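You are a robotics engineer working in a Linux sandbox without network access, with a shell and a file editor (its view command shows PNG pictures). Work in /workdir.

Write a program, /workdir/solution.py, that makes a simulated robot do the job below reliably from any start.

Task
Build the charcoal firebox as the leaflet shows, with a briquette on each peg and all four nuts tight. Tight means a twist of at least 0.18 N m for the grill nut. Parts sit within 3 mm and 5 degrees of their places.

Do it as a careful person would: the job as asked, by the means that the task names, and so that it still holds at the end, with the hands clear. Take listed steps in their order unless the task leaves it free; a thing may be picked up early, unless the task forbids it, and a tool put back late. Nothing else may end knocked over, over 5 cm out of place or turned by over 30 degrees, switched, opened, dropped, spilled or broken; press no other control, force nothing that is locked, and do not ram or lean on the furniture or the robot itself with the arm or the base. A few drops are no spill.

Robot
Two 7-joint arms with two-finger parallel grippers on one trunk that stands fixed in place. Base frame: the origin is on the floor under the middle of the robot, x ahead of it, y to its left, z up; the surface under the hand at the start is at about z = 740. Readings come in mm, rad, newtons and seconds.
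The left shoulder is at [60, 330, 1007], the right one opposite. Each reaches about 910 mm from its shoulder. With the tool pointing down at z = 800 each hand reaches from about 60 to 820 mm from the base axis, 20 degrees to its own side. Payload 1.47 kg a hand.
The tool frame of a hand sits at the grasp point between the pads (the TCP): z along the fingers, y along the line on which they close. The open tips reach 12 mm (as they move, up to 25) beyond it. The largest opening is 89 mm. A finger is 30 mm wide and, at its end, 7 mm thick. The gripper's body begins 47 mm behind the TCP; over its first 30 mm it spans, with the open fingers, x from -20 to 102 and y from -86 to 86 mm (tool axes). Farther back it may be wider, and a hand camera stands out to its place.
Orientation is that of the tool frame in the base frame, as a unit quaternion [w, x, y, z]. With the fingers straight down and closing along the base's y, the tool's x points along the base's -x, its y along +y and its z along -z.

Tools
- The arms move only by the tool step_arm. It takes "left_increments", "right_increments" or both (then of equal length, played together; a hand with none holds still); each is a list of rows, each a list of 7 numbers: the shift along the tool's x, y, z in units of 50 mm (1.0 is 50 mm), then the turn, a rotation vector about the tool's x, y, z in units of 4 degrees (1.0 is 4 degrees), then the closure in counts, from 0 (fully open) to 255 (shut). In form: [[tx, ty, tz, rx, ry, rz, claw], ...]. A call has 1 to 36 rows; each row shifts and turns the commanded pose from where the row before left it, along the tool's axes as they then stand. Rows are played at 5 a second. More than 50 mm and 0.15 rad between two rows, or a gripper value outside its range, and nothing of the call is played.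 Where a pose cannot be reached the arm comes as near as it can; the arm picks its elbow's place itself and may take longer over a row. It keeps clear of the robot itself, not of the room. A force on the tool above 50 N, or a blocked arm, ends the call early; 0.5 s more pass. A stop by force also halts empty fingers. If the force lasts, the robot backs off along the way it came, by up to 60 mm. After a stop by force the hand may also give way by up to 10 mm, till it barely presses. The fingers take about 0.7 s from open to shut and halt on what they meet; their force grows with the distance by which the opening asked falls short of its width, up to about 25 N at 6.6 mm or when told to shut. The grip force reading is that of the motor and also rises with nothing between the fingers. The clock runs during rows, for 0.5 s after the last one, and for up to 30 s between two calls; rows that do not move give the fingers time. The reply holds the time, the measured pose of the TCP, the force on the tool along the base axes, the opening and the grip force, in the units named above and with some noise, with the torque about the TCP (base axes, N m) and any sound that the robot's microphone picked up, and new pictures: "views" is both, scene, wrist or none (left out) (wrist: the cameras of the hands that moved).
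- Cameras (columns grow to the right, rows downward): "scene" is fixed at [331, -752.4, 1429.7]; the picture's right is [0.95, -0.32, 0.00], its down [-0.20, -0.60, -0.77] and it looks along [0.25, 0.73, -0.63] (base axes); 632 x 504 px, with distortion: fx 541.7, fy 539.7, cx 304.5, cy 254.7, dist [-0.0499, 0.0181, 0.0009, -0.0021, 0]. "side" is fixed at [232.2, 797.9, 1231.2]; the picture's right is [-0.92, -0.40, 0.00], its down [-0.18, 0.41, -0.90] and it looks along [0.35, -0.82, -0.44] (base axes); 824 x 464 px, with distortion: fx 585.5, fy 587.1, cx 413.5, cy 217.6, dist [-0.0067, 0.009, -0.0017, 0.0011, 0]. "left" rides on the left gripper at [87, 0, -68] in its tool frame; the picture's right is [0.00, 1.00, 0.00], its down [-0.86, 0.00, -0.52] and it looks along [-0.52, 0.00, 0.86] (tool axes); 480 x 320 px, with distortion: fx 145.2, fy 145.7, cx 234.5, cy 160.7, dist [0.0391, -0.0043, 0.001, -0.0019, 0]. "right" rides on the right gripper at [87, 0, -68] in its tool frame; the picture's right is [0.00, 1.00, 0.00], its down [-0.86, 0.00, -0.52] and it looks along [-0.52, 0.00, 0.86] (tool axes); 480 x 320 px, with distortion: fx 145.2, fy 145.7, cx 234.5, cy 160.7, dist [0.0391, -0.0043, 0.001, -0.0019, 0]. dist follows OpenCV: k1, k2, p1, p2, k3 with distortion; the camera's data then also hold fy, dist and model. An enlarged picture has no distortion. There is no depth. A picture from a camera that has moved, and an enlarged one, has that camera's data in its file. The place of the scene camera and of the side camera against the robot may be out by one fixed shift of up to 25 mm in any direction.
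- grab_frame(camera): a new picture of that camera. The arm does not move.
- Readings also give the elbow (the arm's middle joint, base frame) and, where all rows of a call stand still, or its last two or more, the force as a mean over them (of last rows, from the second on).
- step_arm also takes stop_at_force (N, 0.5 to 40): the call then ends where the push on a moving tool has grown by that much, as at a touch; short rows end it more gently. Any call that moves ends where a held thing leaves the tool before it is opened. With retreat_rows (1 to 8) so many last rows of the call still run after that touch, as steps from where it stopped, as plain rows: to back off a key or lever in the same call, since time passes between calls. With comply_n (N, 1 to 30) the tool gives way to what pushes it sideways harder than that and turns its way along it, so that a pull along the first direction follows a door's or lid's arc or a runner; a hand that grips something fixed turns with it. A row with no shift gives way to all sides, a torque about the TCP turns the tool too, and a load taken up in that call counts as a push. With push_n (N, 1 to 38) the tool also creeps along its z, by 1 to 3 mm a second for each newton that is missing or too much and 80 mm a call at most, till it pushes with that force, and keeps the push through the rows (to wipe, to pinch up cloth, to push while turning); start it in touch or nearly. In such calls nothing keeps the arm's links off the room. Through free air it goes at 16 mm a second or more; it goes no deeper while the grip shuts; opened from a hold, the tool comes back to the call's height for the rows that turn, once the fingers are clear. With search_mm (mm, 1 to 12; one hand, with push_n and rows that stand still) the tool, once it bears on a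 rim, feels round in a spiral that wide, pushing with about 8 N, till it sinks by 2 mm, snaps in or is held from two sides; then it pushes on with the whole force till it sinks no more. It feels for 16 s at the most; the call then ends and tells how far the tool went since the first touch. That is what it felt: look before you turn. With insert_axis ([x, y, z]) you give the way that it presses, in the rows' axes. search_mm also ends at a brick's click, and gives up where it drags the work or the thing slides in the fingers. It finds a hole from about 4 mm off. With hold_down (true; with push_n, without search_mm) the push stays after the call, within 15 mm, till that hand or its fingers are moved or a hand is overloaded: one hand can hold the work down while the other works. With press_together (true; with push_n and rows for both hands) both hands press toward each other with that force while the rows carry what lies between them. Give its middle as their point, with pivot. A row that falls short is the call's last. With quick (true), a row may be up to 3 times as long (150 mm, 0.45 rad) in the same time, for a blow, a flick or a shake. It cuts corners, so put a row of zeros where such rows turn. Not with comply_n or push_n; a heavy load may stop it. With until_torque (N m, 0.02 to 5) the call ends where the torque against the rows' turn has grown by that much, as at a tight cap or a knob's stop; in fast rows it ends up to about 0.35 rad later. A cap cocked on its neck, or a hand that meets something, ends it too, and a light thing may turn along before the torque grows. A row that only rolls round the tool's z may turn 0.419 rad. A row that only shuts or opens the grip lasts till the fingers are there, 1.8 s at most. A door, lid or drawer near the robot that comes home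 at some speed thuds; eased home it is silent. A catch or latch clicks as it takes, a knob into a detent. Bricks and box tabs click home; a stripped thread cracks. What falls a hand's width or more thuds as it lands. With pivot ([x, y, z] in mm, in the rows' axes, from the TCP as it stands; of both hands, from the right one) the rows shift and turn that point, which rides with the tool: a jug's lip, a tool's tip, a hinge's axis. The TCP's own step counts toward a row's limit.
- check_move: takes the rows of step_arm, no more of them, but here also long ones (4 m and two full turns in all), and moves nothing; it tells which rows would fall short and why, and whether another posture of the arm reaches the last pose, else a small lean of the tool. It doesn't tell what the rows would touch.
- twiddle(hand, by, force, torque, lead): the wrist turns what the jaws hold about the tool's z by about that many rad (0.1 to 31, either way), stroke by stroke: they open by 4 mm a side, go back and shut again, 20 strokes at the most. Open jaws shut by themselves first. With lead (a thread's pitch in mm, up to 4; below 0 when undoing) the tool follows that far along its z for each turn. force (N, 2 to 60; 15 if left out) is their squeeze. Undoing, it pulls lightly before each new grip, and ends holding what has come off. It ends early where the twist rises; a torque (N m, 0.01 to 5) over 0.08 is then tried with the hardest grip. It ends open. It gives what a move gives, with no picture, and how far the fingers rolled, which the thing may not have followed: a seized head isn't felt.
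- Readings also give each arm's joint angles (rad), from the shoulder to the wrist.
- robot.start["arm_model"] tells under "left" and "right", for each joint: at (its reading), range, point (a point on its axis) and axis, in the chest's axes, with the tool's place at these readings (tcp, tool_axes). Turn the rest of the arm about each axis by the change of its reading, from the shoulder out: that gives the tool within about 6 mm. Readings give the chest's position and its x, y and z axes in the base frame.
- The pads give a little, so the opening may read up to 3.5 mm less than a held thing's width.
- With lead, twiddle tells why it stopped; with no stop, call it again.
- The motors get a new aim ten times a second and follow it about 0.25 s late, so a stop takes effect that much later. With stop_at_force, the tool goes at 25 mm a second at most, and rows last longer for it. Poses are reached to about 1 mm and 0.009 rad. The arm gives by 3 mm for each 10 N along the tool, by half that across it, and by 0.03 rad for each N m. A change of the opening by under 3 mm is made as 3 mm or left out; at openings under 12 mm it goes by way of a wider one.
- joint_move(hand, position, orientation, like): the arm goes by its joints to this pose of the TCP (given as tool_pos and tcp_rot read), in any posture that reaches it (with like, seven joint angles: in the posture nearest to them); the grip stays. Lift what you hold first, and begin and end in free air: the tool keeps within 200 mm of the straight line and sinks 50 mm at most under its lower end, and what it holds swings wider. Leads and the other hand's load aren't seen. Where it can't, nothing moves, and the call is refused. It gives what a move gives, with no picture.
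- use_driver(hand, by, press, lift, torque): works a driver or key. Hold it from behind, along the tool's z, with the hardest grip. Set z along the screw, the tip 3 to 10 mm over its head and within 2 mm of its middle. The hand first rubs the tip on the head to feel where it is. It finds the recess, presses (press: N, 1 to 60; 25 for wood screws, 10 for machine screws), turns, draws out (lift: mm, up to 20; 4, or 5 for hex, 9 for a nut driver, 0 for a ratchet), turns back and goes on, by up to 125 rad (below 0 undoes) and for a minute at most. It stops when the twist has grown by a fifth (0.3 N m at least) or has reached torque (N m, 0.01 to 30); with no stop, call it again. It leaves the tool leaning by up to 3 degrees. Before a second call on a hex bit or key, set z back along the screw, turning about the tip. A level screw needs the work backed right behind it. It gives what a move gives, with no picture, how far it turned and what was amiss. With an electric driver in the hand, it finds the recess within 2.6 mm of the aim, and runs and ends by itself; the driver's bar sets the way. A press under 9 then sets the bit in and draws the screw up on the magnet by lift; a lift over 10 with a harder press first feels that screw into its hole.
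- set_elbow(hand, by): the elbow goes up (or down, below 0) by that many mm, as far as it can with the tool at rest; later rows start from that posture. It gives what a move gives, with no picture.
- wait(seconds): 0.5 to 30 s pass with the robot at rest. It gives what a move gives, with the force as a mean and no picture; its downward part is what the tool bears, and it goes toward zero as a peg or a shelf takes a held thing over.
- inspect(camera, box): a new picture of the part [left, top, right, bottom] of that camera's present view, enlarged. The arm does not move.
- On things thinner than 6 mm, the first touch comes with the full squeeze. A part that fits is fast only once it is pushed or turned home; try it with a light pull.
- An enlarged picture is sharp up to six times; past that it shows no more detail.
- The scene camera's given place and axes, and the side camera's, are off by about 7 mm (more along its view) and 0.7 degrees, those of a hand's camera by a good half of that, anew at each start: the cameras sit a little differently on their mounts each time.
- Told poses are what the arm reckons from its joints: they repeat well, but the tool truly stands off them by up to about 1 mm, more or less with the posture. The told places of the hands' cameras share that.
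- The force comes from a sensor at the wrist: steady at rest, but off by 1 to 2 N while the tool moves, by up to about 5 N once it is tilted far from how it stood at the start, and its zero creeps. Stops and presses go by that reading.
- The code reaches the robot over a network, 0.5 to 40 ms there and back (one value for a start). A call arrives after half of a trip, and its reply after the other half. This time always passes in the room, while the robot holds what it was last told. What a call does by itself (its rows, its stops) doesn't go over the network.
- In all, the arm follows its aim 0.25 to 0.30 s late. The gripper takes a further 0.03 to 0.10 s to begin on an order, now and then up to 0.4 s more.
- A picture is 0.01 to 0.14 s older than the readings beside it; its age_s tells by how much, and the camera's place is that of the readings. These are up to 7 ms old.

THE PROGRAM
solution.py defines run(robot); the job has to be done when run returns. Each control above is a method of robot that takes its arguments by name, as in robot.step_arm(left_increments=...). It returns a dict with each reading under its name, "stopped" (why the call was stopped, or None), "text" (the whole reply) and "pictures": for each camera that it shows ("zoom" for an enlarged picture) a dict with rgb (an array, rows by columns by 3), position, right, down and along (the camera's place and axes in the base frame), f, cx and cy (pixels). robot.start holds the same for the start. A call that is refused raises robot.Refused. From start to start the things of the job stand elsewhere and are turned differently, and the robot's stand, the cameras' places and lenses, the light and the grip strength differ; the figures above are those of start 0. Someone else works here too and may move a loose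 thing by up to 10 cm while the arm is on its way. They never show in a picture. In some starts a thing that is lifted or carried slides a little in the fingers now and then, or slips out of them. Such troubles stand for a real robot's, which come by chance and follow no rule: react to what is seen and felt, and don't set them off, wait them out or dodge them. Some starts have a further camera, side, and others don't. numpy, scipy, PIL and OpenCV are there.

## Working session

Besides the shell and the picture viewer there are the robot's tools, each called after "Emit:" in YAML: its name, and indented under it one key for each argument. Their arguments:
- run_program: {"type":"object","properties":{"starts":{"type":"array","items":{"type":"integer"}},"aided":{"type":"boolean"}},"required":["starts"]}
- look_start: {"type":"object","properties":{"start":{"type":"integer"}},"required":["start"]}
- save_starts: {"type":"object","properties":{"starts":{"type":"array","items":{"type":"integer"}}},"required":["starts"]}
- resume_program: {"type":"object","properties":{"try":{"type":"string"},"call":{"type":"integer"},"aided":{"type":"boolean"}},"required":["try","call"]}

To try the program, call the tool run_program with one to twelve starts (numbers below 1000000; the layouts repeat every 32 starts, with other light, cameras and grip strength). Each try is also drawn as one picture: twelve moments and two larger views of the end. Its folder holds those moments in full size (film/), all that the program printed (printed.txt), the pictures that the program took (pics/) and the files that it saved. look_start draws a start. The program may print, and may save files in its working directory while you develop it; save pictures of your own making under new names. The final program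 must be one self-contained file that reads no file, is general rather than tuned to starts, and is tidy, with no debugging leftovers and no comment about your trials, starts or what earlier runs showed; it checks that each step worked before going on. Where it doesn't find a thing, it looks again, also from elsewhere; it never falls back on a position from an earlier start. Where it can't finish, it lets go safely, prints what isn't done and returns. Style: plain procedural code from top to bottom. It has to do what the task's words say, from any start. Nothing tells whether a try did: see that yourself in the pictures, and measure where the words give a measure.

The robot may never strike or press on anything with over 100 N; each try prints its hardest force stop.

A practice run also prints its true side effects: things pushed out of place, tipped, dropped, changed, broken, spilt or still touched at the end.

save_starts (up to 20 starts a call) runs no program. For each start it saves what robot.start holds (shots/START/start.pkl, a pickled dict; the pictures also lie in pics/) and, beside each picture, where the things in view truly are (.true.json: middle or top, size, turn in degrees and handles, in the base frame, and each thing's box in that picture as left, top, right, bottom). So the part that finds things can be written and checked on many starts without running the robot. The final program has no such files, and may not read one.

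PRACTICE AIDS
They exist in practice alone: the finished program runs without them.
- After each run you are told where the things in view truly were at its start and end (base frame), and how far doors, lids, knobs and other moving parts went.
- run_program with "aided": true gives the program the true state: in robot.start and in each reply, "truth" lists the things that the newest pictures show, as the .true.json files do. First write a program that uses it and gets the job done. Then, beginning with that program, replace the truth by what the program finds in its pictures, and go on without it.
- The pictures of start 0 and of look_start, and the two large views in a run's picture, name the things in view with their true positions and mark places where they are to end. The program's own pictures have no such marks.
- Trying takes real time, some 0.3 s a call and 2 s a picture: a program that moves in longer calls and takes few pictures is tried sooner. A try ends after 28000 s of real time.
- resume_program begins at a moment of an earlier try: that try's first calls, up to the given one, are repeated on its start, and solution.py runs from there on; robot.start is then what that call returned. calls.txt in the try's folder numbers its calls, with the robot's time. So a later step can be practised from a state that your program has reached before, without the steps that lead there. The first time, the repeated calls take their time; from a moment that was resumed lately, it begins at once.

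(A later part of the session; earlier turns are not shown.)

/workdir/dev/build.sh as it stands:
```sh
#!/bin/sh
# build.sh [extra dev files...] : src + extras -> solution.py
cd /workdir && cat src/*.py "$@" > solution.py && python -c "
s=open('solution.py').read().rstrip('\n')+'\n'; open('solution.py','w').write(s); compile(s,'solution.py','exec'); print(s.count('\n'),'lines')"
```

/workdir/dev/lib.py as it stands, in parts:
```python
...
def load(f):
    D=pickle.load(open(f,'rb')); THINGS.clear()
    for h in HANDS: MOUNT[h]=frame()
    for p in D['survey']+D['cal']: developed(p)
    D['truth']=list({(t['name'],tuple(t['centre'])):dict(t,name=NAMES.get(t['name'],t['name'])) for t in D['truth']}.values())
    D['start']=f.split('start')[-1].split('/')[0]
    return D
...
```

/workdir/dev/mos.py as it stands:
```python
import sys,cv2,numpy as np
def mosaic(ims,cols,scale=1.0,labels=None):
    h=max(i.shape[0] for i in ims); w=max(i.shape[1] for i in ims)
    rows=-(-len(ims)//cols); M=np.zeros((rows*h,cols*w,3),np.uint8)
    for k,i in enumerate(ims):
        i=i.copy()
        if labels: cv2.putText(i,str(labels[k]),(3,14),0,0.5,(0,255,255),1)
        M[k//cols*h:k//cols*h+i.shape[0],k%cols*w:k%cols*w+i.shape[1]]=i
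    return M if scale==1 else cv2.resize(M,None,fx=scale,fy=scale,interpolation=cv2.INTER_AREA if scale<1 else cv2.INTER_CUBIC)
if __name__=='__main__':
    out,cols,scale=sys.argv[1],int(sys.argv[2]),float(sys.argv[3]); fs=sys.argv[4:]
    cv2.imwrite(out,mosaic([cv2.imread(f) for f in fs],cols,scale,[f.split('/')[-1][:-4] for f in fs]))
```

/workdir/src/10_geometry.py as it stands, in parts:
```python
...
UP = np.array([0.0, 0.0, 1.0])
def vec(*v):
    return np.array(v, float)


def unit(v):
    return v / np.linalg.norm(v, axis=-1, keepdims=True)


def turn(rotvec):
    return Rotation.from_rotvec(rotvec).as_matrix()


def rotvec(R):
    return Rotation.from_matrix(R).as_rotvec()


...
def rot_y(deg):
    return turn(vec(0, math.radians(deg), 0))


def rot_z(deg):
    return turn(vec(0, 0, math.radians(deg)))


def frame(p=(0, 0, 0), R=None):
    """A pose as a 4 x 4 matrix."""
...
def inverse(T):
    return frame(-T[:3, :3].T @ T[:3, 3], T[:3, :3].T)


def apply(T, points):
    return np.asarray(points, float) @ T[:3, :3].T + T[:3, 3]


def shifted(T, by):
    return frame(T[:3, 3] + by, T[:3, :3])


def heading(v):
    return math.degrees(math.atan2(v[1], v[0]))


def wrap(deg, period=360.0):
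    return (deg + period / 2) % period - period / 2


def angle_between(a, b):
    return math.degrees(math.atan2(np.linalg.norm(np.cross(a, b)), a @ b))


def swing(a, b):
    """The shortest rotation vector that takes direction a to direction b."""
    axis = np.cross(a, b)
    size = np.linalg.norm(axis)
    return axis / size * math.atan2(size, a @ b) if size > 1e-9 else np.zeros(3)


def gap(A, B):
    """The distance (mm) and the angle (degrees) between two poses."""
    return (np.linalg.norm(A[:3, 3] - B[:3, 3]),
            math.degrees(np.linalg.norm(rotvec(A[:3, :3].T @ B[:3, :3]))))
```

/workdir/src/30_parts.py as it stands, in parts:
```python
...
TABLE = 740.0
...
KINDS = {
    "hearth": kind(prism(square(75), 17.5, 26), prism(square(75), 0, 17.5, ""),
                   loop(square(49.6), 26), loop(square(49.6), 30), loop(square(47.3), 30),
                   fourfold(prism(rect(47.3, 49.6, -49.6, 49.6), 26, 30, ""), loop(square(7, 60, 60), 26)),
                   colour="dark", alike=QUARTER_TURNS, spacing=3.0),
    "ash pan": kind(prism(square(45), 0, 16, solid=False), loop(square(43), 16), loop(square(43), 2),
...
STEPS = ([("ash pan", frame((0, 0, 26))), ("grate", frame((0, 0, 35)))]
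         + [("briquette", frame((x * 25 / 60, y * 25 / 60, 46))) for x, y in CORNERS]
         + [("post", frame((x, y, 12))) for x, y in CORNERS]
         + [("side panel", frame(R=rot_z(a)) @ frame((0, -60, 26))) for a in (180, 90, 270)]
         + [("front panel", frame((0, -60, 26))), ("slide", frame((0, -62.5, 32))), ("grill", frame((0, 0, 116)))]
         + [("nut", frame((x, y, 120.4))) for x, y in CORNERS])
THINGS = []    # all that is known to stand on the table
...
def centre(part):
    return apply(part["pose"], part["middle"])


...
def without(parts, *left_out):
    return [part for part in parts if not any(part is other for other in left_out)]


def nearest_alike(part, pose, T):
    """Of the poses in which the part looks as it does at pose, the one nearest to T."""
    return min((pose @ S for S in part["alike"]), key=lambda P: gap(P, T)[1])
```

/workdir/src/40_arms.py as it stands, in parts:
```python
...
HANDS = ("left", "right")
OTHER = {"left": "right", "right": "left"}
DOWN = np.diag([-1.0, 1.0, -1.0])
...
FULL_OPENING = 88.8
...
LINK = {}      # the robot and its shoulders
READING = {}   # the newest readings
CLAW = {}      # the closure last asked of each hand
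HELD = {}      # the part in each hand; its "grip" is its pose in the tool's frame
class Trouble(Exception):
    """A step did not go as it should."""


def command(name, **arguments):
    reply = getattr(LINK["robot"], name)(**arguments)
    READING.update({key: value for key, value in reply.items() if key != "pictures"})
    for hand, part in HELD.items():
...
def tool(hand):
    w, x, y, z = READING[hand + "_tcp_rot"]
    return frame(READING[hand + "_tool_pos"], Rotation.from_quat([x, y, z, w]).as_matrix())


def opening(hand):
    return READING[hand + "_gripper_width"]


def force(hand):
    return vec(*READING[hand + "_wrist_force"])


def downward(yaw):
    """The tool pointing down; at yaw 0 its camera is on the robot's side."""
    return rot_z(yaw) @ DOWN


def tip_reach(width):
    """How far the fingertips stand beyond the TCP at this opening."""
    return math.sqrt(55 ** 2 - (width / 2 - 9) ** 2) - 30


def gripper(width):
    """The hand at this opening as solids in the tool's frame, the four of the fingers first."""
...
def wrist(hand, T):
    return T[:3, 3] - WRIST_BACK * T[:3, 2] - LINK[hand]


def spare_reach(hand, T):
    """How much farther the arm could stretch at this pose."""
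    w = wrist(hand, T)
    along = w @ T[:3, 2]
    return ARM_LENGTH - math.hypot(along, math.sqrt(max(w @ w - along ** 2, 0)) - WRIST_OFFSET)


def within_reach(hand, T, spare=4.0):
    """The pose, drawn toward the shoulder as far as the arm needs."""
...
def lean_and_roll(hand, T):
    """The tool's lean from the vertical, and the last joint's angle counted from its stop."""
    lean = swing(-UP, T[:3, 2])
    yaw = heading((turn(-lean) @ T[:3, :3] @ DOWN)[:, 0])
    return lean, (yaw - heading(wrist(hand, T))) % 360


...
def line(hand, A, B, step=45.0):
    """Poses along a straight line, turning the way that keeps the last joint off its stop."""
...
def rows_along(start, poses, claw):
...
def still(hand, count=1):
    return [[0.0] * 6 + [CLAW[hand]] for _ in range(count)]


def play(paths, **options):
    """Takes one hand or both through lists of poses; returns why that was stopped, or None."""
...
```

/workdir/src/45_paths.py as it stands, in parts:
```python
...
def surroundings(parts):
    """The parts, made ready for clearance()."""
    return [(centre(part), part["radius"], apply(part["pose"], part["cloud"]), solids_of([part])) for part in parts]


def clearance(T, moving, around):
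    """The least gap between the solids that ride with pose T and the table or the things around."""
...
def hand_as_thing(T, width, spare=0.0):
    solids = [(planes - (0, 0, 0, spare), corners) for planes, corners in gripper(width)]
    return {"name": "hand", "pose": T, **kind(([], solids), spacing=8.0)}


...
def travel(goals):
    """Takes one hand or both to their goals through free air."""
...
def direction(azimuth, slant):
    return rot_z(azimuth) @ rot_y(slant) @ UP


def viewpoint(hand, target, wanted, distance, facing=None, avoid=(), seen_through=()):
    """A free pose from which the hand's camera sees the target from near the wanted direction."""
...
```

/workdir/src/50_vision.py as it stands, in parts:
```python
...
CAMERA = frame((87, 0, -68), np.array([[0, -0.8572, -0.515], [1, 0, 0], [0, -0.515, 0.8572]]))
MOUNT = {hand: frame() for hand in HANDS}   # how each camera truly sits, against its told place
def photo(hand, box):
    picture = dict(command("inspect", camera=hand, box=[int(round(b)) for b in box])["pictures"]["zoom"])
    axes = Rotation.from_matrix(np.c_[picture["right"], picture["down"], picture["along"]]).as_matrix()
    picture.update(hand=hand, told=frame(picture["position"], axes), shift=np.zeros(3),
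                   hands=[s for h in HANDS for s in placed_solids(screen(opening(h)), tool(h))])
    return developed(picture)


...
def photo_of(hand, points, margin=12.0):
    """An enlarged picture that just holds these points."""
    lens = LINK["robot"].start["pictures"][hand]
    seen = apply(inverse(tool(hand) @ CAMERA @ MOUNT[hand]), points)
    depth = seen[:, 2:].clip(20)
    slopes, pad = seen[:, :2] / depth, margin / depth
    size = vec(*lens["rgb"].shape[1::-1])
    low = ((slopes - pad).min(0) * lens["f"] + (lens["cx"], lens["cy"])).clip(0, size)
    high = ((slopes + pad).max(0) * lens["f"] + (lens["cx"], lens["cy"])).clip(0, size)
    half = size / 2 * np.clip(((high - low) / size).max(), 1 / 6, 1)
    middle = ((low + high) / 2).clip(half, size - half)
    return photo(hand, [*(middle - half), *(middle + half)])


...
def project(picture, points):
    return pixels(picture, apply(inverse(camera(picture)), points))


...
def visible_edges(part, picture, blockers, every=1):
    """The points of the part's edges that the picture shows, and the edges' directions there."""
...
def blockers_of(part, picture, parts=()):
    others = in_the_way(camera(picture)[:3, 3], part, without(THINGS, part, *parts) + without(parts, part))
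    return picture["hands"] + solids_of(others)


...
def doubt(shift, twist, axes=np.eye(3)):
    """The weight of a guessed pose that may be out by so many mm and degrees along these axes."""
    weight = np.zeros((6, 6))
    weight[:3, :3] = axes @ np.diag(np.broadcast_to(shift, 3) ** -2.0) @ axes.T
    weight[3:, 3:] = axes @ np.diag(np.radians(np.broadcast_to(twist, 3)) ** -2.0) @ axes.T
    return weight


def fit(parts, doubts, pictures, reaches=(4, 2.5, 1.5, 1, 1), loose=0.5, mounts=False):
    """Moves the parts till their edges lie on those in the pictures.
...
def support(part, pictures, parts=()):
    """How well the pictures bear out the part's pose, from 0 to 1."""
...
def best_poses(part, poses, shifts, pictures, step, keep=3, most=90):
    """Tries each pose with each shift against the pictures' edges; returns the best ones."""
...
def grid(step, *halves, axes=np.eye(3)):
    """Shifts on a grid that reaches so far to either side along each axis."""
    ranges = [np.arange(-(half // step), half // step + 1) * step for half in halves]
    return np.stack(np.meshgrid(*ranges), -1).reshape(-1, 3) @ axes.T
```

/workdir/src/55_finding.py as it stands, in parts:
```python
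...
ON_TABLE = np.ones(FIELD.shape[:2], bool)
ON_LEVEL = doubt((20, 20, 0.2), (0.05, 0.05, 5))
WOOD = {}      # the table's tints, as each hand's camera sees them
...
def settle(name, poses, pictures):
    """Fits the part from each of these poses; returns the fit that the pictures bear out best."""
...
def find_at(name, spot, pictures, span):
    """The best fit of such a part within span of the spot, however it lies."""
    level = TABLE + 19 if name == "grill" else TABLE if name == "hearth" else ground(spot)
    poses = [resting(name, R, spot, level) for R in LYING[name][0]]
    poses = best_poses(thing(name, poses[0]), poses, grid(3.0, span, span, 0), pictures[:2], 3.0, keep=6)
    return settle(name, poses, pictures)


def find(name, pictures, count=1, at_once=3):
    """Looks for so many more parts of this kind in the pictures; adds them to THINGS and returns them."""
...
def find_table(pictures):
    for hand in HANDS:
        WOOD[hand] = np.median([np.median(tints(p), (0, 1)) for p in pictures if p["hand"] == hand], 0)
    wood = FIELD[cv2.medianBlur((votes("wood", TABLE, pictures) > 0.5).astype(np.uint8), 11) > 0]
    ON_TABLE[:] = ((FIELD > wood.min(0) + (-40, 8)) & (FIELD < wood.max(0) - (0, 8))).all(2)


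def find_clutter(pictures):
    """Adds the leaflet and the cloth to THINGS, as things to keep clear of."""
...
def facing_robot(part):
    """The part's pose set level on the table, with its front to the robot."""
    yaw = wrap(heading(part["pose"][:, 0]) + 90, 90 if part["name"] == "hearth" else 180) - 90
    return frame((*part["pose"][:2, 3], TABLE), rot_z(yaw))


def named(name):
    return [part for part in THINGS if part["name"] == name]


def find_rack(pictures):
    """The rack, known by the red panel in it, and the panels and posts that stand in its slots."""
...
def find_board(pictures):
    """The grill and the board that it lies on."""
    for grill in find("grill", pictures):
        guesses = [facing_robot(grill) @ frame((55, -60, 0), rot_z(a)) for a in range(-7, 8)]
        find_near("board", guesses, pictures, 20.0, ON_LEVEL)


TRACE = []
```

```bash
cd /workdir
cat > src/60_grips.py <<'EOF'
# ---------------------------------------------------------------- grips

ACROSS, ALONG = vec(1, 0, 0), vec(0, 1, 0)
HOVER = 45.0


def grips(width, axis, point, leans, depths, toward=-UP, margin=7.0, cost=0.0):
    """Ways to hold a part: closing along axis, the fingertips so deep beyond the point, at each lean."""
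    ways = []
    for lean, side, (rank, depth) in itertools.product(leans, (1, -1), enumerate(depths)):
        y, z = side * axis, turn(math.radians(lean) * axis) @ toward
        ways.append({"pose": frame(vec(*point) + z * (depth - tip_reach(width)), np.c_[np.cross(y, z), y, z]),
                     "width": width, "margin": margin, "cost": cost + 3 * rank + 0.1 * abs(lean)})
    return ways


def both_ways(*leans):
    return sorted({sign * lean for lean in leans for sign in (1, -1)}, key=abs)


GRIPS = {
    "ash pan": grips(2, ALONG, (0, -44, 12), both_ways(0, 8), (6, 4)),
    "grate": grips(78.8, unit(vec(1, 1, 0)), (0, 0, 26), both_ways(0, 10, 20), (10, 6), margin=5),
    "briquette": grips(33, ACROSS, (0, 0, 30), both_ways(0, 10, 20, 30, 40), (9, 4, -1))
    + grips(38, ALONG, (0, 0, 22), both_ways(30, 45, 60, 90), (10, 5), cost=15),
    "post": grips(18, ACROSS, (0, 0, 88), both_ways(0, 8, 16, 24, 32), (14,))
    + grips(18, ACROSS, (0, 0, 70), both_ways(45, 55), (4, 1, -2), cost=20),
    "side panel": grips(2, ALONG, (0, 0, 76), both_ways(0, 8, 16, 24), (12,), margin=8),
    "front panel": grips(2, ALONG, (0, 0, 76), both_ways(0, 8, 16, 24), (12,), margin=8),
    "slide": grips(14, ACROSS, (0, -11, 43), (35, 45, 55, 70), (3, 1, -1, -3), margin=6)
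    + grips(64, ACROSS, (0, 0, 28), both_ways(0, 12, 24, 36), (9, 7, 5, 3), toward=-ALONG, cost=10),
    "grill": grips(43.2, ALONG, (0, 0, 2.5), both_ways(0, 8), (5,), margin=3.2),
    "nut": grips(25.5, ACROSS, (0, 0, 8), both_ways(0, 15, 30, 45, 60, 90, 135, 180), (4.5, 2), margin=6),
}


def strain(hand, T, rise):
    """A cost for working at this pose and so far above it; infinite where the arm cannot."""
    lean, roll = lean_and_roll(hand, T)
    lean, spare = math.degrees(np.linalg.norm(lean)), min(spare_reach(hand, T), spare_reach(hand, shifted(T, rise * UP)))
    if lean > 57 or spare < 6 or abs(roll - 180) > 150 or np.hypot(*wrist(hand, T)[:2]) < 190:
        return math.inf
    return 0.2 * lean + 0.03 * abs(roll - 180) + 0.2 * max(0.0, abs(roll - 180) - 115) + 0.6 * max(0.0, 25 - spare)


def easiest(hand, way, poses, margins, around, rise):
    """Of these poses of a part, the one best served by this grip: (cost, pose, opening)."""
    best = (math.inf, None, None)
    strains = [strain(hand, pose @ way["pose"], rise) for pose in poses]
    for i in np.argsort(strains):
        for rank, margin in enumerate(margins):
            if strains[i] + 3 * rank < best[0]:
                T, width = poses[i] @ way["pose"], min(max(way["width"] + 2 * margin, 13), FULL_OPENING)
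                room = min(clearance(T, gripper(width), around), clearance(T, gripper(way["width"]), around),
                           clearance(shifted(T, 15 * UP), gripper(width), around))
                if room > 0.8:
                    best = min(best, (strains[i] + 3 * rank + 5 * max(0.0, 3.5 - room), poses[i], width),
                               key=lambda choice: choice[0])
    return best


def fits_round(part, way):
    """Whether the open fingers can take this grip without touching the part itself."""
    lifted = dict(part, pose=frame(2 * TABLE * UP))
    return clearance(lifted["pose"] @ way["pose"], gripper(way["width"] + 6), surroundings([lifted])) > 0.8


def plan_move(part, goals, rise, hands=HANDS):
    """The best hand and grip to take the part from where it is to one of the goals, or None."""
    around = surroundings(without(THINGS, part))
    starts = [part["pose"] @ S for S in part["alike"]]
    plan = {"cost": math.inf}
    for way, hand in itertools.product(sorted(GRIPS[part["name"]], key=lambda way: way["cost"]), hands):
        if way["cost"] >= plan["cost"] or not fits_round(part, way):
            continue
        if min(strain(hand, goal @ way["pose"], rise) for goal in goals) == math.inf:
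            continue
        margins = sorted({way["margin"], min(way["margin"], 4.0)}, reverse=True)
        taking, start, width = easiest(hand, way, starts, margins, around, HOVER)
        if way["cost"] + taking < plan["cost"]:
            leaving, goal, _ = easiest(hand, way, goals, [3.0], around, rise)
            if way["cost"] + taking + leaving < plan["cost"]:
                plan = {"cost": way["cost"] + taking + leaving, "hand": hand, "way": way, "start": start,
                        "goal": goal, "opening": width}
    return plan if plan["cost"] < math.inf else None


EOF
cat > src/70_handling.py <<'EOF'
# ---------------------------------------------------------------- handling parts

def set_opening(hand, width):
    CLAW[hand] = float(np.clip(round((FULL_OPENING - width) / 0.35), 0, 255))
    command("step_arm", **{hand + "_increments": still(hand)})


def shut(hand):
    CLAW[hand] = 255.0
    command("step_arm", **{hand + "_increments": still(hand, 2)})


def feel(hand, goal, step, limit):
    """Goes straight to the goal in short rows; returns whether a push of so many newtons ended that."""
    stopped = play({hand: line(hand, tool(hand), goal, step)}, stop_at_force=limit)
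    say("feel", hand, stopped, np.round(tool(hand)[:3, 3] - goal[:3, 3], 1), force(hand))
    return bool(stopped)


def adjust(hand, goal):
    """Brings the tool to a nearby pose as exactly as the arm can."""
    for _ in range(3):
        distance, angle = gap(tool(hand), goal)
        if distance < 0.35 and angle < 0.25:
            break
        if play({hand: line(hand, tool(hand), goal, 8.0) + [goal]}):
            raise Trouble(f"the {hand} hand met something")
        say("adjust", np.round(gap(tool(hand), goal), 2))


def back_off(hand, height):
    play({hand: line(hand, tool(hand), within_reach(hand, shifted(tool(hand), height * UP)), 15.0)})


def park(hand):
    side = 1 if hand == "left" else -1
    travel({hand: frame((330, 400 * side, 1010), downward(180 - 20 * side))})


def make_room(hand, *spots):
    """Sends the other hand away if it is near one of the spots where this hand is to work."""
    other = OTHER[hand]
    side = 1 if other == "left" else -1
    for spot in spots:
        away = tool(other)[:3, 3] - spot
        if np.hypot(*away[:2]) < 260 or away[1] * side < 60:
            park(other)
            return


def corners(part):
    return apply(part["pose"], part["corners"])


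def view_of(hand, part, wanted, facing=None):
    """Goes where the hand's camera sees the part from about that direction, and takes a picture."""
    travel({hand: viewpoint(hand, centre(part), wanted, 170 + part["radius"], facing, seen_through=[part])})
    return photo_of(hand, corners(part), 18)


def refit(part, pictures, span=6.0):
    """Fits a loose part afresh near its known place; returns whether the pictures show it there."""
    others = without(THINGS, part)
    THINGS[:] = others
    turns = [turn(np.radians(v)) for v in grid(1, 1, 1, 0) * (2 if "panel" in part["name"] else 0)]
    poses = [part["pose"] @ frame(R=R) for R in turns[:1 if "panel" not in part["name"] else None]]
    poses = best_poses(part, poses, grid(1.5, span, span, 3), pictures, 1.5, keep=2) + [part["pose"]]
    trials = [settle(part["name"], poses, pictures)]
    if part["name"] in ("briquette", "nut", "slide") and len(pictures) > 1:
        trials.append(find_at(part["name"], centre(part), pictures, span + 3))
    best = max(trials, key=lambda trial: trial["support"])
    THINGS.append(part)
    say("refit", part["name"], [round(t["support"], 2) for t in trials], np.round(centre(best) - centre(part), 1), fmt(best["pose"]))
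    show("refit", pictures, [best], [part])
    if best["support"] > 0.42:
        part["pose"] = best["pose"]
    return best["support"] > 0.42


def examine(hand, part, facing=None):
    """Looks at a loose part closely from two sides; returns the pictures."""
    toward_arm = heading(LINK[hand] - centre(part))
    sides = [direction(toward_arm + 70, 25), direction(toward_arm - 70, 25)]
    if part["name"] == "slide":
        edge = heading(part["pose"][:3, 0])
        sides = [direction(edge + 90, 45), direction(edge - 90, 45)]
    make_room(hand, centre(part))
    pictures = [view_of(hand, part, side, facing) for side in sides]
    if not refit(part, pictures):
        raise Lost(part)
    return pictures


def take(part, plan, pictures):
    """Picks the part up as planned, after a last look at it from just above."""
    hand, way = plan["hand"], plan["way"]
    part["pose"] = plan["start"]
    make_room(hand, centre(part))
    set_opening(hand, plan["opening"])
    travel({hand: shifted(part["pose"] @ way["pose"], HOVER * UP)})
    last = photo_of(hand, corners(part))
    pictures = [p for p in pictures if p["hand"] == hand] + [last]
    fit([part], [doubt(1.5, 1.5)], pictures, (3, 2, 1.5, 1), [1.0] * (len(pictures) - 1) + [0.1])
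    say("last look", round(support(part, [last]), 2), np.round(gap(part["pose"], plan["start"]), 1))
    show("last", [last], [part])
    if support(part, [last]) < 0.33:
        raise Lost(part)
    grasp = part["pose"] @ way["pose"]
    adjust(hand, shifted(grasp, (HOVER - 10) * UP))
    if feel(hand, shifted(grasp, 5 * UP), 5.0, 7) or feel(hand, grasp, 1.7, 7):
        back_off(hand, HOVER)
        raise Lost(part)
    shut(hand)
    say("shut", opening(hand), way["width"])
    if not -3.5 < opening(hand) - way["width"] < 2.5 or opening(hand) < 0.9:
        set_opening(hand, plan["opening"])
        back_off(hand, HOVER)
        raise Lost(part)
    grip = inverse(tool(hand)) @ part["pose"]
    grip[1, 3] = inverse(way["pose"])[1, 3] if gap(grip, inverse(way["pose"]))[1] < 0.01 else grip[1, 3]
    part.update(grip=inverse(way["pose"]), width=opening(hand), way=way)
    HELD[hand] = part
    feel(hand, shifted(tool(hand), 24 * UP), 4.0, 18)
    back_off(hand, 25)
    check_grip(hand, [photo_of(hand, corners(part), 25)])


def still_held(hand):
    part = HELD[hand]
    if opening(hand) < max(part["width"] - 7, 0.5 * part["width"]):
        del HELD[hand]
        raise Lost(part)


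def check_grip(hand, pictures):
    """Measures how the part sits in the fingers: it may have slid or turned between the pads."""
    still_held(hand)
    part, T = HELD[hand], tool(hand)
    pad = T @ frame((0, 0, tip_reach(opening(hand)) - 10))
    turned = [pad @ frame(R=rot_y(a)) @ inverse(pad) @ part["pose"] for a in range(-42, 43, 3)]
    shifts = grid(1.5, 24, 0, 27, axes=T[:3, :3])
    trials = [dict(part, pose=pose) for pose in [part["pose"]] + best_poses(part, turned, shifts, pictures, 1.5)]
    THINGS[:] = without(THINGS, part)
    loose = [0.05 if p["hand"] == hand else 1.0 for p in pictures]
    for trial in trials:
        fit([trial], [doubt((1.5, 0.7, 1.5), (1.0, 1.5, 1.0), T[:3, :3])], pictures, (4, 3, 2, 1.5, 1), loose)
        trial["support"] = support(trial, pictures) + (0.06 if trial is trials[0] else 0)
    THINGS.append(part)
    best = max(trials, key=lambda trial: trial["support"])
    slip = inverse(pad) @ best["pose"] @ inverse(part["pose"]) @ pad
    say("grip", [round(t["support"], 2) for t in trials], np.round(slip[:3, 3], 1), np.round(np.degrees(rotvec(slip[:3, :3])), 1))
    part.update(pose=best["pose"], grip=inverse(T) @ best["pose"])
    show("grip", pictures, [part])


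def let_go(hand, margin=3.0):
    part = HELD.pop(hand)
    set_opening(hand, max(part["way"]["width"] + 2 * margin, 13))
    return part


EOF
cat > src/80_building.py <<'EOF'
# ---------------------------------------------------------------- building

# How far above its seat each part first meets what guides it, and what that is.
ENTRY = {"ash pan": 4, "grate": 7, "briquette": 26, "post": 14, "side panel": 90, "front panel": 90, "slide": 42,
         "grill": 16, "nut": 11.6}
GUIDES = {"grate": "ash pan", "briquette": "grate", "side panel": "post", "front panel": "post",
          "slide": "front panel", "grill": "post", "nut": "post"}


def hearth():
    return named("hearth")[0]


def built():
    return [part for part in THINGS if "place" in part]


def follow_hearth():
    """What is built goes where the hearth goes."""
    for part in built():
        part["pose"] = hearth()["pose"] @ part["sits"]


def guides_of(name, place):
    guides = [part for part in built() if part["name"] == GUIDES.get(name)]
    reach = {"nut": 10, "side panel": 70, "front panel": 70}.get(name, 100)
    return [part for part in guides if np.linalg.norm((part["place"] - place)[:2, 3]) < reach]


def guided(place, guides):
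    """The place in the room, shifted and turned as far as its guides stand off theirs."""
    base = hearth()["pose"]
    if not guides:
        return base @ place
    due, found = [], []
    for part in guides:
        top = part["corners"][part["corners"][:, 2] > part["corners"][:, 2].max() - 45]
        due.append(apply(nearest_alike(part, base @ part["place"], part["pose"]), top)[:, :2] @ (1, 1j))
        found.append(apply(part["pose"], top)[:, :2] @ (1, 1j))
    due, found = np.concatenate(due), np.concatenate(found)
    R = rot_z(np.angle(np.vdot(due - due.mean(), found - found.mean()), deg=True))
    shift = vec(found.mean().real, found.mean().imag, 0) - R @ vec(due.mean().real, due.mean().imag, 0)
    return frame(shift, R) @ base @ place


def watch(hand, part, goal, rise):
    """Sets the other hand's camera where it sees this hand's part go in, from the side."""
    other, seat = OTHER[hand], goal @ inverse(part["grip"])
    sideways = seat[:3, 1] * np.sign(seat[:3, 1] @ (LINK[other] - seat[:3, 3]))
    wanted = heading(sideways) + np.clip(wrap(heading(LINK[other] - seat[:3, 3]) - heading(sideways)), -25, 25)
    target = goal[:3, 3] + (ENTRY.get(part["name"], 0) + 15) * UP
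    working = [hand_as_thing(shifted(seat, height * UP), part["width"], 10.0) for height in (0, rise, rise + 80)]
    travel({other: viewpoint(other, target, direction(wanted, 55), 330, avoid=working)})


def line_up(hand, goal, guides):
    """Measures the held part and its place together in pictures of both hands."""
    part = HELD[hand]
    entry = goal[:3, 3] + ENTRY[part["name"]] * UP
    frame_points = np.concatenate([corners(part), entry + grid(45, 45, 45, 0)])
    pictures = [photo_of(h, frame_points) for h in (hand, OTHER[hand])]
    check_grip(hand, pictures)
    locate_build(pictures, guides, hand)
    return pictures


def locate_build(pictures, guides, hand):
    base, held = hearth(), [HELD[hand]] if hand in HELD else []
    before = base["pose"]
    loose = [0.05 if p["hand"] == hand else 1.0 for p in pictures]
    fit([base], [doubt((3, 3, 1), (0.1, 0.1, 1))], pictures, (8, 5, 3, 2, 1.5), loose)
    follow_hearth()
    fit([base] + guides + held, [doubt((1, 1, 1), (0.1, 0.1, 0.5))] + [doubt(1, 1)] * len(guides)
        + [doubt((1, 0.7, 1), 1, tool(hand)[:3, :3])] * len(held), pictures, (4, 3, 2, 1.5, 1, 1), loose)
    for part in guides:
        part["sits"] = inverse(base["pose"]) @ part["pose"]
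    follow_hearth()
    for part in held:
        part["grip"] = inverse(tool(hand)) @ part["pose"]
    say("build", np.round(gap(before, base["pose"]), 2), [round(support(p, pictures), 2) for p in [base] + guides + held],
        np.round(pictures[-1]["shift"], 1), [np.round((p["sits"] - p["place"])[:3, 3], 1) for p in guides])
    show("build", pictures, [base] + guides + held)


def lower(hand, entry, seat):
    """Lowers the held part from its entry to its seat; returns by how much it stopped short."""
    back = inverse(HELD[hand]["grip"])
    depth = entry[2, 3] - seat[2, 3]
    adjust(hand, shifted(entry, 4 * UP) @ back)
    marks = [(shifted(entry, -min(7, depth) * UP), 1.2)]
    marks += [(shifted(seat, 4 * UP), 4.0)] * (depth > 14) + [(shifted(seat, -2 * UP), 1.0)]
    for pose, step in marks:
        if feel(hand, pose @ back, step, 6):
            break
    return HELD[hand]["pose"][2, 3] - seat[2, 3]


def put_in(hand, place, goal):
    part, name = HELD[hand], HELD[hand]["name"]
    guides, rise = guides_of(name, place), ENTRY[name] + 22
    watch(hand, part, goal, rise)
    travel({hand: shifted(goal, rise * UP) @ inverse(part["grip"])})
    line_up(hand, goal, guides)
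    entry = shifted(nearest_alike(part, guided(place, guides), goal), ENTRY[name] * UP)
    seat = nearest_alike(part, guided(place, [] if "panel" in name else guides), goal)
    short = lower(hand, entry, seat)
    say("short", round(short, 1))
    let_go(hand)
    back_off(hand, 45)
    part.update(place=place, sits=inverse(hearth()["pose"]) @ seat, pose=seat)
    pictures = [photo_of(h, corners(part), 30) for h in (hand, OTHER[hand])]
    locate_build(pictures, [part], hand)


def install(name, place):
    goals = [hearth()["pose"] @ place @ S for S in KINDS[name]["alike"]]
    loose = [part for part in named(name) if "place" not in part]
    part = min(loose, key=lambda part: centre(part)[0])
    plan = plan_move(part, goals, ENTRY[name] + 22)
    pictures = examine(plan["hand"], part, plan["start"] @ plan["way"]["pose"])
    plan = plan_move(part, goals, ENTRY[name] + 22, [plan["hand"]])
    say("plan", name, plan["hand"], round(plan["cost"], 1), plan["opening"], fmt(plan["start"] @ plan["way"]["pose"] @ frame(R=DOWN)), fmt(plan["goal"] @ plan["way"]["pose"] @ frame(R=DOWN)))
    take(part, plan, pictures)
    put_in(plan["hand"], place, plan["goal"])


EOF
cat > src/85_survey.py <<'EOF'
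# ---------------------------------------------------------------- getting ready

OVERHEAD = rot_y(-16) @ downward(180)
WIDE = [115, 35, 355, 195]


def look_down(spots, height=1140.0):
    """Wide pictures from above; spots gives, for each hand, the point to look down on."""
    travel({hand: within_reach(hand, frame(vec(*spot, height) - OVERHEAD @ CAMERA[:3, 3], OVERHEAD), 15)
            for hand, spot in spots.items()})
    return [photo(hand, WIDE) for hand in spots]


def survey():
    stations = [((470, 470), (480, -90)), ((730, 450), (740, -100)), ((730, 180), (760, -370)),
                ((470, 180), (480, -370))]
    return [picture for spots in stations for picture in look_down(dict(zip(HANDS, spots)))]


def calibrate(overview):
    """Finds how the cameras sit on the hands, from the hearth seen at three turns of each wrist."""
    base, pictures = hearth(), []
    base["pose"] = facing_robot(base)
    for hand, side in zip(HANDS, (1, -1)):
        make_room(hand, centre(base))
        for azimuth, slant, yaw in ((90, 28, 90), (180, 10, 180), (180, 35, 270)):
            travel({hand: viewpoint(hand, centre(base), direction(azimuth * side, slant), 300,
                                    frame(R=downward(yaw * side)))})
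            pictures.append(photo_of(hand, corners(base), 25))
    fit([base], [ON_LEVEL], pictures, (16, 12, 8, 6, 4, 2.5, 1.5, 1), mounts=True)
    fit([base], [ON_LEVEL], pictures + overview, (3, 2, 1.5, 1, 1), mounts=True)
    return pictures


def get_ready():
    overview = survey()
    find_table(overview)
    find_clutter(overview)
    find("hearth", overview, at_once=1)
    close_ups = calibrate(overview)
    find_rack(overview)
    find_board(overview)
    fixed = named("hearth") + named("rack") + named("board")
    fit(fixed, [ON_LEVEL] * len(fixed), close_ups + overview, (3, 2, 1.5, 1, 1), mounts=True)
    for name, count in (("ash pan", 1), ("grate", 1), ("briquette", 4), ("slide", 1), ("nut", 4)):
        find(name, overview, count)


EOF
python - <<'EOF'
s=open('/workdir/src/40_arms.py').read()
s=s.replace('''    """A step did not go as it should."""
''','''    """A step did not go as it should."""


class Lost(Trouble):
    """A part is not where it was taken to be."""
''')
open('/workdir/src/40_arms.py','w').write(s)
EOF
cat > dev/dbg.py <<'EOF'
import pickle, time, traceback
np.set_printoptions(precision=2,suppress=True,linewidth=200,legacy='1.25')
LOG=[]; COUNT=[0]
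_command=command
def command(name,**a):
    COUNT[0]+=1
    return _command(name,**a)
def say(*a):
    with open('log.txt','a') as f: print('%4d %6.1f'%(COUNT[0],READING.get('t',0)),*a,file=f)
def fmt(T): return '%s tilt %.1f yaw %.1f'%(np.round(T[:3,3],1),angle_between(T[:3,2],UP),heading((turn(-swing(UP,T[:3,2]))@T[:3,:3])[:,0]))
def show(tag,pictures,parts,skip=()):
    ims=[]; keep=list(THINGS); THINGS[:]=without(THINGS,*skip)
    for p in pictures:
        im=(255*(p['rgb'][...,::-1]/255.)**.6).astype(np.uint8).copy()
        for part in parts:
            e=visible_edges(part,p,blockers_of(part,p,parts))
            for u in project(p,apply(part['pose'],e[:,:3])):
                cv2.circle(im,tuple(np.round(u*16).astype(int)),9,(0,255,0) if part['colour']=='red' else (0,0,255),-1,cv2.LINE_AA,4)
        ims.append(im)
    THINGS[:]=keep
    cv2.imwrite('v%04d_%s.jpg'%(COUNT[0],tag),np.hstack(ims),[1,88])
def dump(tag):
    pickle.dump(dict(THINGS=THINGS,MOUNT=MOUNT,CLAW=CLAW,HELD=HELD,WOOD=WOOD,ON_TABLE=ON_TABLE,count=COUNT[0]),open('state_%04d.pkl'%COUNT[0],'wb')); say('STATE',tag)
def restore(path):
    D=pickle.load(open(path,'rb'))
    for t in D['THINGS']:
        if t['name'] in KINDS: t.update(KINDS[t['name']])
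    THINGS[:]=D['THINGS']; MOUNT.update(D['MOUNT']); CLAW.update(D['CLAW']); HELD.update(D['HELD']); WOOD.update(D['WOOD']); ON_TABLE[:]=D['ON_TABLE']; COUNT[0]=D['count']
def connect(robot):
    LINK.update(robot=robot,left=vec(60,330,1007),right=vec(60,-330,1007)); READING.update(robot.start); CLAW.update(left=0,right=0)
EOF
sed -i 's/    lens = LINK\["robot"\].start\["pictures"\]\[hand\]/    lens = LINK["lenses"][hand]/; s/    size = vec(\*lens\["rgb"\].shape\[1::-1\])/    size = vec(480, 320)/' src/50_vision.py
cat >> dev/dbg.py <<'EOF'
    P=robot.start.get('pictures',{}); LINK['lenses']={h:P.get(h,{'f':145.2,'cx':234.5,'cy':160.7}) for h in HANDS}
EOF
cat > dev/t7.py <<'EOF'
def run(robot):
    connect(robot)
    try:
        get_ready(); dump('ready')
        for name,place in STEPS[:4]:
            install(name,place); dump(name)
    except Exception:
        say(traceback.format_exc()); print(traceback.format_exc()[-600:])
EOF
sed -i 's/^for _f in sorted(glob.glob(.\/workdir\/src\/\*.py.)): /for _f in sorted(glob.glob("\/workdir\/src\/*.py")): /' dev/lib.py; dev/build.sh dev/dbg.py dev/t7.py
```

```text
1469 lines
```

Emit:
run_program:
  starts: [26]

```text
start 26: the program ran to its end; ended at 82 s after 49 calls; force stops 0; side effects: fb pan is still touched; picture: runs/011_start26/film.png
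truly, at the start (base frame, mm): cast iron hearth middle [520.0, 149.0, 755.0], turned -90.0 degrees; corner post middle [580.0, 305.0, 810.0], turned -90.0 degrees; corner post middle [642.0, 305.0, 810.0], turned -90.0 degrees; corner post middle [704.0, 305.0, 810.0], turned -90.0 degrees; corner post middle [766.0, 305.0, 810.0], turned -90.0 degrees; side panel middle [672.0, 455.0, 792.0], turned -90.0 degrees; side panel middle [720.0, 455.0, 792.0], turned -90.0 degrees; side panel middle [768.0, 455.0, 792.0], turned -90.0 degrees; front panel middle [621.0, 455.0, 792.0], turned -90.0 degrees; draft slide middle [398.0, 517.0, 744.0], turned -54.0 degrees; ash pan middle [537.0, -5.0, 756.0], turned -90.0 degrees; fire grate middle [537.0, -126.0, 766.0], turned -90.0 degrees; hex briquette middle [526.0, -208.0, 768.0], turned -143.0 degrees; hex briquette middle [686.0, -170.0, 768.0], turned 168.0 degrees; hex briquette middle [631.0, -166.0, 768.0], turned 89.0 degrees; hex briquette middle [731.0, -275.0, 760.0], turned -131.0 degrees
truly, at the end (base frame, mm): cast iron hearth middle [520.0, 149.0, 755.0], turned -90.0 degrees; corner post middle [580.0, 305.0, 810.0], turned -90.0 degrees; corner post middle [642.0, 305.0, 810.0], turned -90.0 degrees; corner post middle [704.0, 305.0, 810.0], turned -90.0 degrees; corner post middle [766.0, 305.0, 810.0], turned -90.0 degrees; side panel middle [672.0, 455.0, 792.0], turned -90.0 degrees; side panel middle [720.0, 455.0, 792.0], turned -90.0 degrees; side panel middle [768.0, 455.0, 792.0], turned -90.0 degrees; front panel middle [621.0, 455.0, 792.0], turned -90.0 degrees; draft slide middle [398.0, 517.0, 744.0], turned -54.0 degrees; ash pan middle [519.0, 149.0, 782.0], turned -90.0 degrees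; fire grate middle [537.0, -126.0, 766.0], turned -90.0 degrees; hex briquette middle [526.0, -208.0, 768.0], turned -143.0 degrees; hex briquette middle [686.0, -170.0, 768.0], turned 168.0 degrees; hex briquette middle [631.0, -166.0, 768.0], turned 89.0 degrees; hex briquette middle [731.0, -275.0, 760.0], turned -131.0 degrees
ost recent call last):
  File "solution.py", line 1467, in run
    install(name,place); dump(name)
    ~~~~~~~^^^^^^^^^^^^
  File "solution.py", line 1380, in install
    put_in(plan["hand"], place, plan["goal"])
    ~~~~~~^^^^^^^^^^^^^^^^^^^^^^^^^^^^^^^^^^^
  File "solution.py", line 1362, in put_in
    short = lower(hand, entry, seat)
  File "solution.py", line 1347, in lower
    marks += [(shifted(seat, 4 * UP), 4.0)] * (depth > 14) + [(shifted(seat, -2 * UP), 1.0)]
             ~~~~~~~~~~~~~~~~~~~~~~~~~~~~~~~^~~~~~~~~~~~~~
TypeError: can't multiply sequence by non-int of type 'numpy.bool'
```

```bash
cd /workdir && ls runs/011_start26 | tr '\n' ' '; cat runs/011_start26/log.txt | head -30; tail -22 runs/011_start26/calls.txt | cut -c1-150; python dev/mos.py pics/a.png 2 0.9 runs/011_start26/v*.jpg
```

```text
calls.txt film film.png log.txt pics printed.txt solution.py state_0025.pkl v0030_refit.jpg v0033_last.jpg v0042_grip.jpg v0046_build.jpg v0046_grip.jpg   25   40.5 STATE ready
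  30   58.5 refit ash pan [0.62] [-0.2 -0.6  0.7] [537.3  -4.8 748.2] tilt 0.2 yaw 90.0
  30   58.5 plan ash pan left 4.6 16.0 [537.3  39.1 780.7] tilt 0.2 yaw -180.0 [520.4 193.6 798.6] tilt 0.1 yaw 179.8
  33   61.8 last look 0.73 [0.3 0.1]
  34   63.0 adjust [0.86 0.11]
  35   63.9 adjust [0.72 0.14]
  36   64.9 adjust [0.87 0.5 ]
  37   66.7 feel left None [-0.8  0.2 -0.6] [-0.1 -0.2  0.3]
  38   67.8 feel left None [ 0.4 -0.1  1.1] [-0.3 -0.4  0.1]
  39   69.0 shut 2.2 2
  40   70.7 feel left None [ 0.4  0.3 -0.4] [-0.1  0.1 -1.5]
  42   71.7 grip [0.56, 0.71, 0.53, 0.6] [-0.1 -0.3  1.4] [ 1.5  0.  -0.1]
  46   77.7 grip [0.75, 0.69, 0.69, 0.69] [ 0.2  0.1 -0.3] [ 0.5 -0.   0.1]
  46   77.7 build [0.17 0.04] [0.58, 0.69] [0.2 0.5 0.1] []
  47   80.0 adjust [0.57 0.23]
  48   80.9 adjust [0.74 0.32]
  49   81.9 adjust [0.63 0.35]
  49   81.9 Traceback (most recent call last):
  File "solution.py", line 1467, in run
    install(name,place); dump(name)
    ~~~~~~~^^^^^^^^^^^^
  File "solution.py", line 1380, in install
    put_in(plan["hand"], place, plan["goal"])
    ~~~~~~^^^^^^^^^^^^^^^^^^^^^^^^^^^^^^^^^^^
  File "solution.py", line 1362, in put_in
    short = lower(hand, entry, seat)
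  File "solution.py", line 1347, in lower
    marks += [(shifted(seat, 4 * UP), 4.0)] * (depth > 14) + [(shifted(seat, -2 * UP), 1.0)]
             ~~~~~~~~~~~~~~~~~~~~~~~~~~~~~~~^~~~~~~~~~~~~~
TypeError: can't multiply sequence by non-int of type 'numpy.bool'
28 56.4 s inspect
29 58.5 s step_arm
30 58.5 s inspect
31 60.2 s step_arm
32 61.8 s step_arm
33 61.8 s inspect
34 63.0 s step_arm
35 63.9 s step_arm
36 64.9 s step_arm
37 66.7 s step_arm
38 67.8 s step_arm
39 69.0 s step_arm
40 70.7 s step_arm
41 71.7 s step_arm
42 71.7 s inspect
43 76.1 s step_arm
44 77.7 s step_arm
45 77.7 s inspect
46 77.7 s inspect
47 80.0 s step_arm
48 80.9 s step_arm
49 81.9 s step_arm
```

View /workdir/pics/a.png

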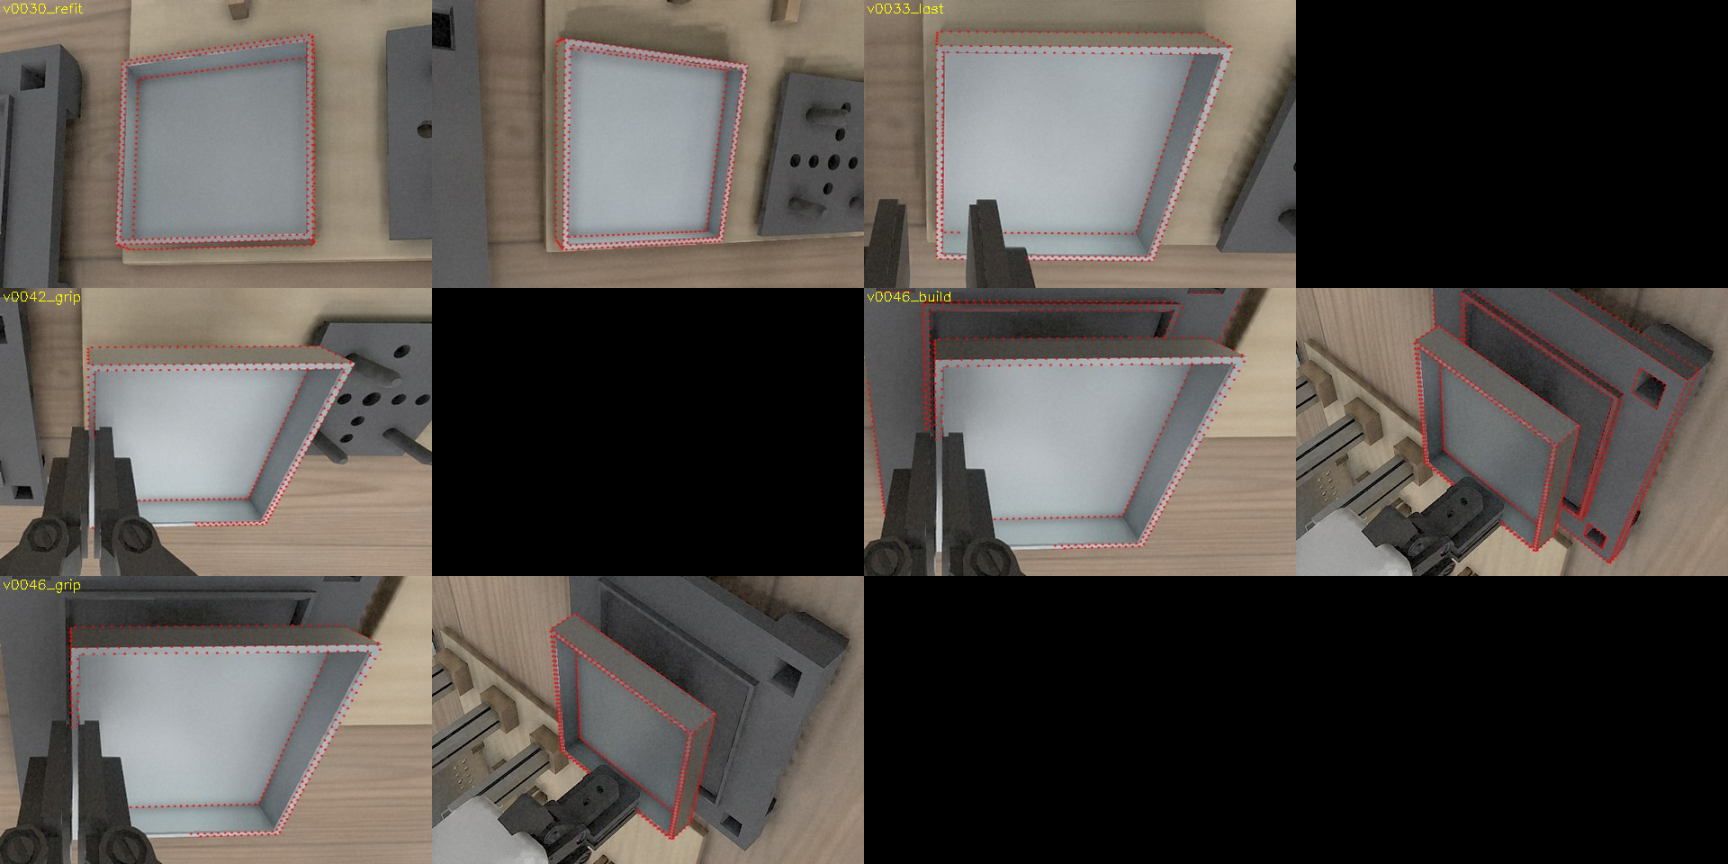

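```bash
cd /workdir
cat > dev/t8.py <<'EOF'
def run(robot):
    connect(robot)
    h='left'; G=frame((560,150,900),downward(180)); travel({h:G})
    cmd=G.copy()
    def mv(tag,d,n=1,**o):
        nonlocal cmd
        poses=[shifted(cmd,vec(*d)*(k+1)/n) for k in range(n)]
        command('step_arm',left_increments=rows_along(cmd,poses,0.),**o); cmd=poses[-1]
        say(tag,np.round(tool(h)[:3,3]-cmd[:3,3],2),np.round(np.degrees(rotvec(tool(h)[:3,:3]@cmd[:3,:3].T)),2))
    for k in range(3): mv('zero',(0,0,0))
    command('wait',seconds=1); say('wait',np.round(tool(h)[:3,3]-cmd[:3,3],2))
    for k in range(6): mv('z-1',(0,0,-1))
    for k in range(6): mv('z-10/8',(0,0,-10),8,stop_at_force=6)
    for k in range(6): mv('x.3',(.3,0,0))
    for k in range(3): mv('x-.3',(-.3,0,0))
    for k in range(4): mv('zero4',(0,0,0),4)
    for k in range(3): mv('z+20',(0,0,20),3)
EOF
dev/build.sh dev/dbg.py dev/t8.py
```

```text
1478 lines
```

Emit:
resume_program:
  try: "011_start26"
  call: 25

```text
start 26: the program crashed; ended at 41 s after 0 calls; force stops 0; side effects: none; picture: runs/012_start26/film.png
truly, at the start (base frame, mm): cast iron hearth middle [520.0, 149.0, 755.0], turned -90.0 degrees; corner post middle [580.0, 305.0, 810.0], turned -90.0 degrees; corner post middle [642.0, 305.0, 810.0], turned -90.0 degrees; corner post middle [704.0, 305.0, 810.0], turned -90.0 degrees; corner post middle [766.0, 305.0, 810.0], turned -90.0 degrees; side panel middle [672.0, 455.0, 792.0], turned -90.0 degrees; side panel middle [720.0, 455.0, 792.0], turned -90.0 degrees; side panel middle [768.0, 455.0, 792.0], turned -90.0 degrees; front panel middle [621.0, 455.0, 792.0], turned -90.0 degrees; draft slide middle [398.0, 517.0, 744.0], turned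 -54.0 degrees; ash pan middle [537.0, -5.0, 756.0], turned -90.0 degrees; fire grate middle [537.0, -126.0, 766.0], turned -90.0 degrees; hex briquette middle [526.0, -208.0, 768.0], turned -143.0 degrees; hex briquette middle [686.0, -170.0, 768.0], turned 168.0 degrees; hex briquette middle [631.0, -166.0, 768.0], turned 89.0 degrees; hex briquette middle [731.0, -275.0, 760.0], turned -131.0 degrees
truly, at the end (base frame, mm): cast iron hearth middle [520.0, 149.0, 755.0], turned -90.0 degrees; corner post middle [580.0, 305.0, 810.0], turned -90.0 degrees; corner post middle [642.0, 305.0, 810.0], turned -90.0 degrees; corner post middle [704.0, 305.0, 810.0], turned -90.0 degrees; corner post middle [766.0, 305.0, 810.0], turned -90.0 degrees; side panel middle [672.0, 455.0, 792.0], turned -90.0 degrees; side panel middle [720.0, 455.0, 792.0], turned -90.0 degrees; side panel middle [768.0, 455.0, 792.0], turned -90.0 degrees; front panel middle [621.0, 455.0, 792.0], turned -90.0 degrees; draft slide middle [398.0, 517.0, 744.0], turned -54.0 degrees; ash pan middle [537.0, -5.0, 756.0], turned -90.0 degrees; fire grate middle [537.0, -126.0, 766.0], turned -90.0 degrees; hex briquette middle [526.0, -208.0, 768.0], turned -143.0 degrees; hex briquette middle [686.0, -170.0, 768.0], turned 168.0 degrees; hex briquette middle [631.0, -166.0, 768.0], turned 89.0 degrees; hex briquette middle [731.0, -275.0, 760.0], turned -131.0 degrees
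Traceback (most recent call last):
  File "solution.py", line 1464, in run
    h='left'; G=frame((560,150,900),downward(180)); travel({h:G})
                                                    ~~~~~~^^^^^^^
  File "solution.py", line 531, in travel
    stopped = play({hand: route(hand, goal) + [goal] for hand, goal in goals.items()})
                          ~~~~~^^^^^^^^^^^^
  File "solution.py", line 526, in route
    raise Trouble(f"the {hand} hand has no free way")
<run_path>.Trouble: the left hand has no free way
```

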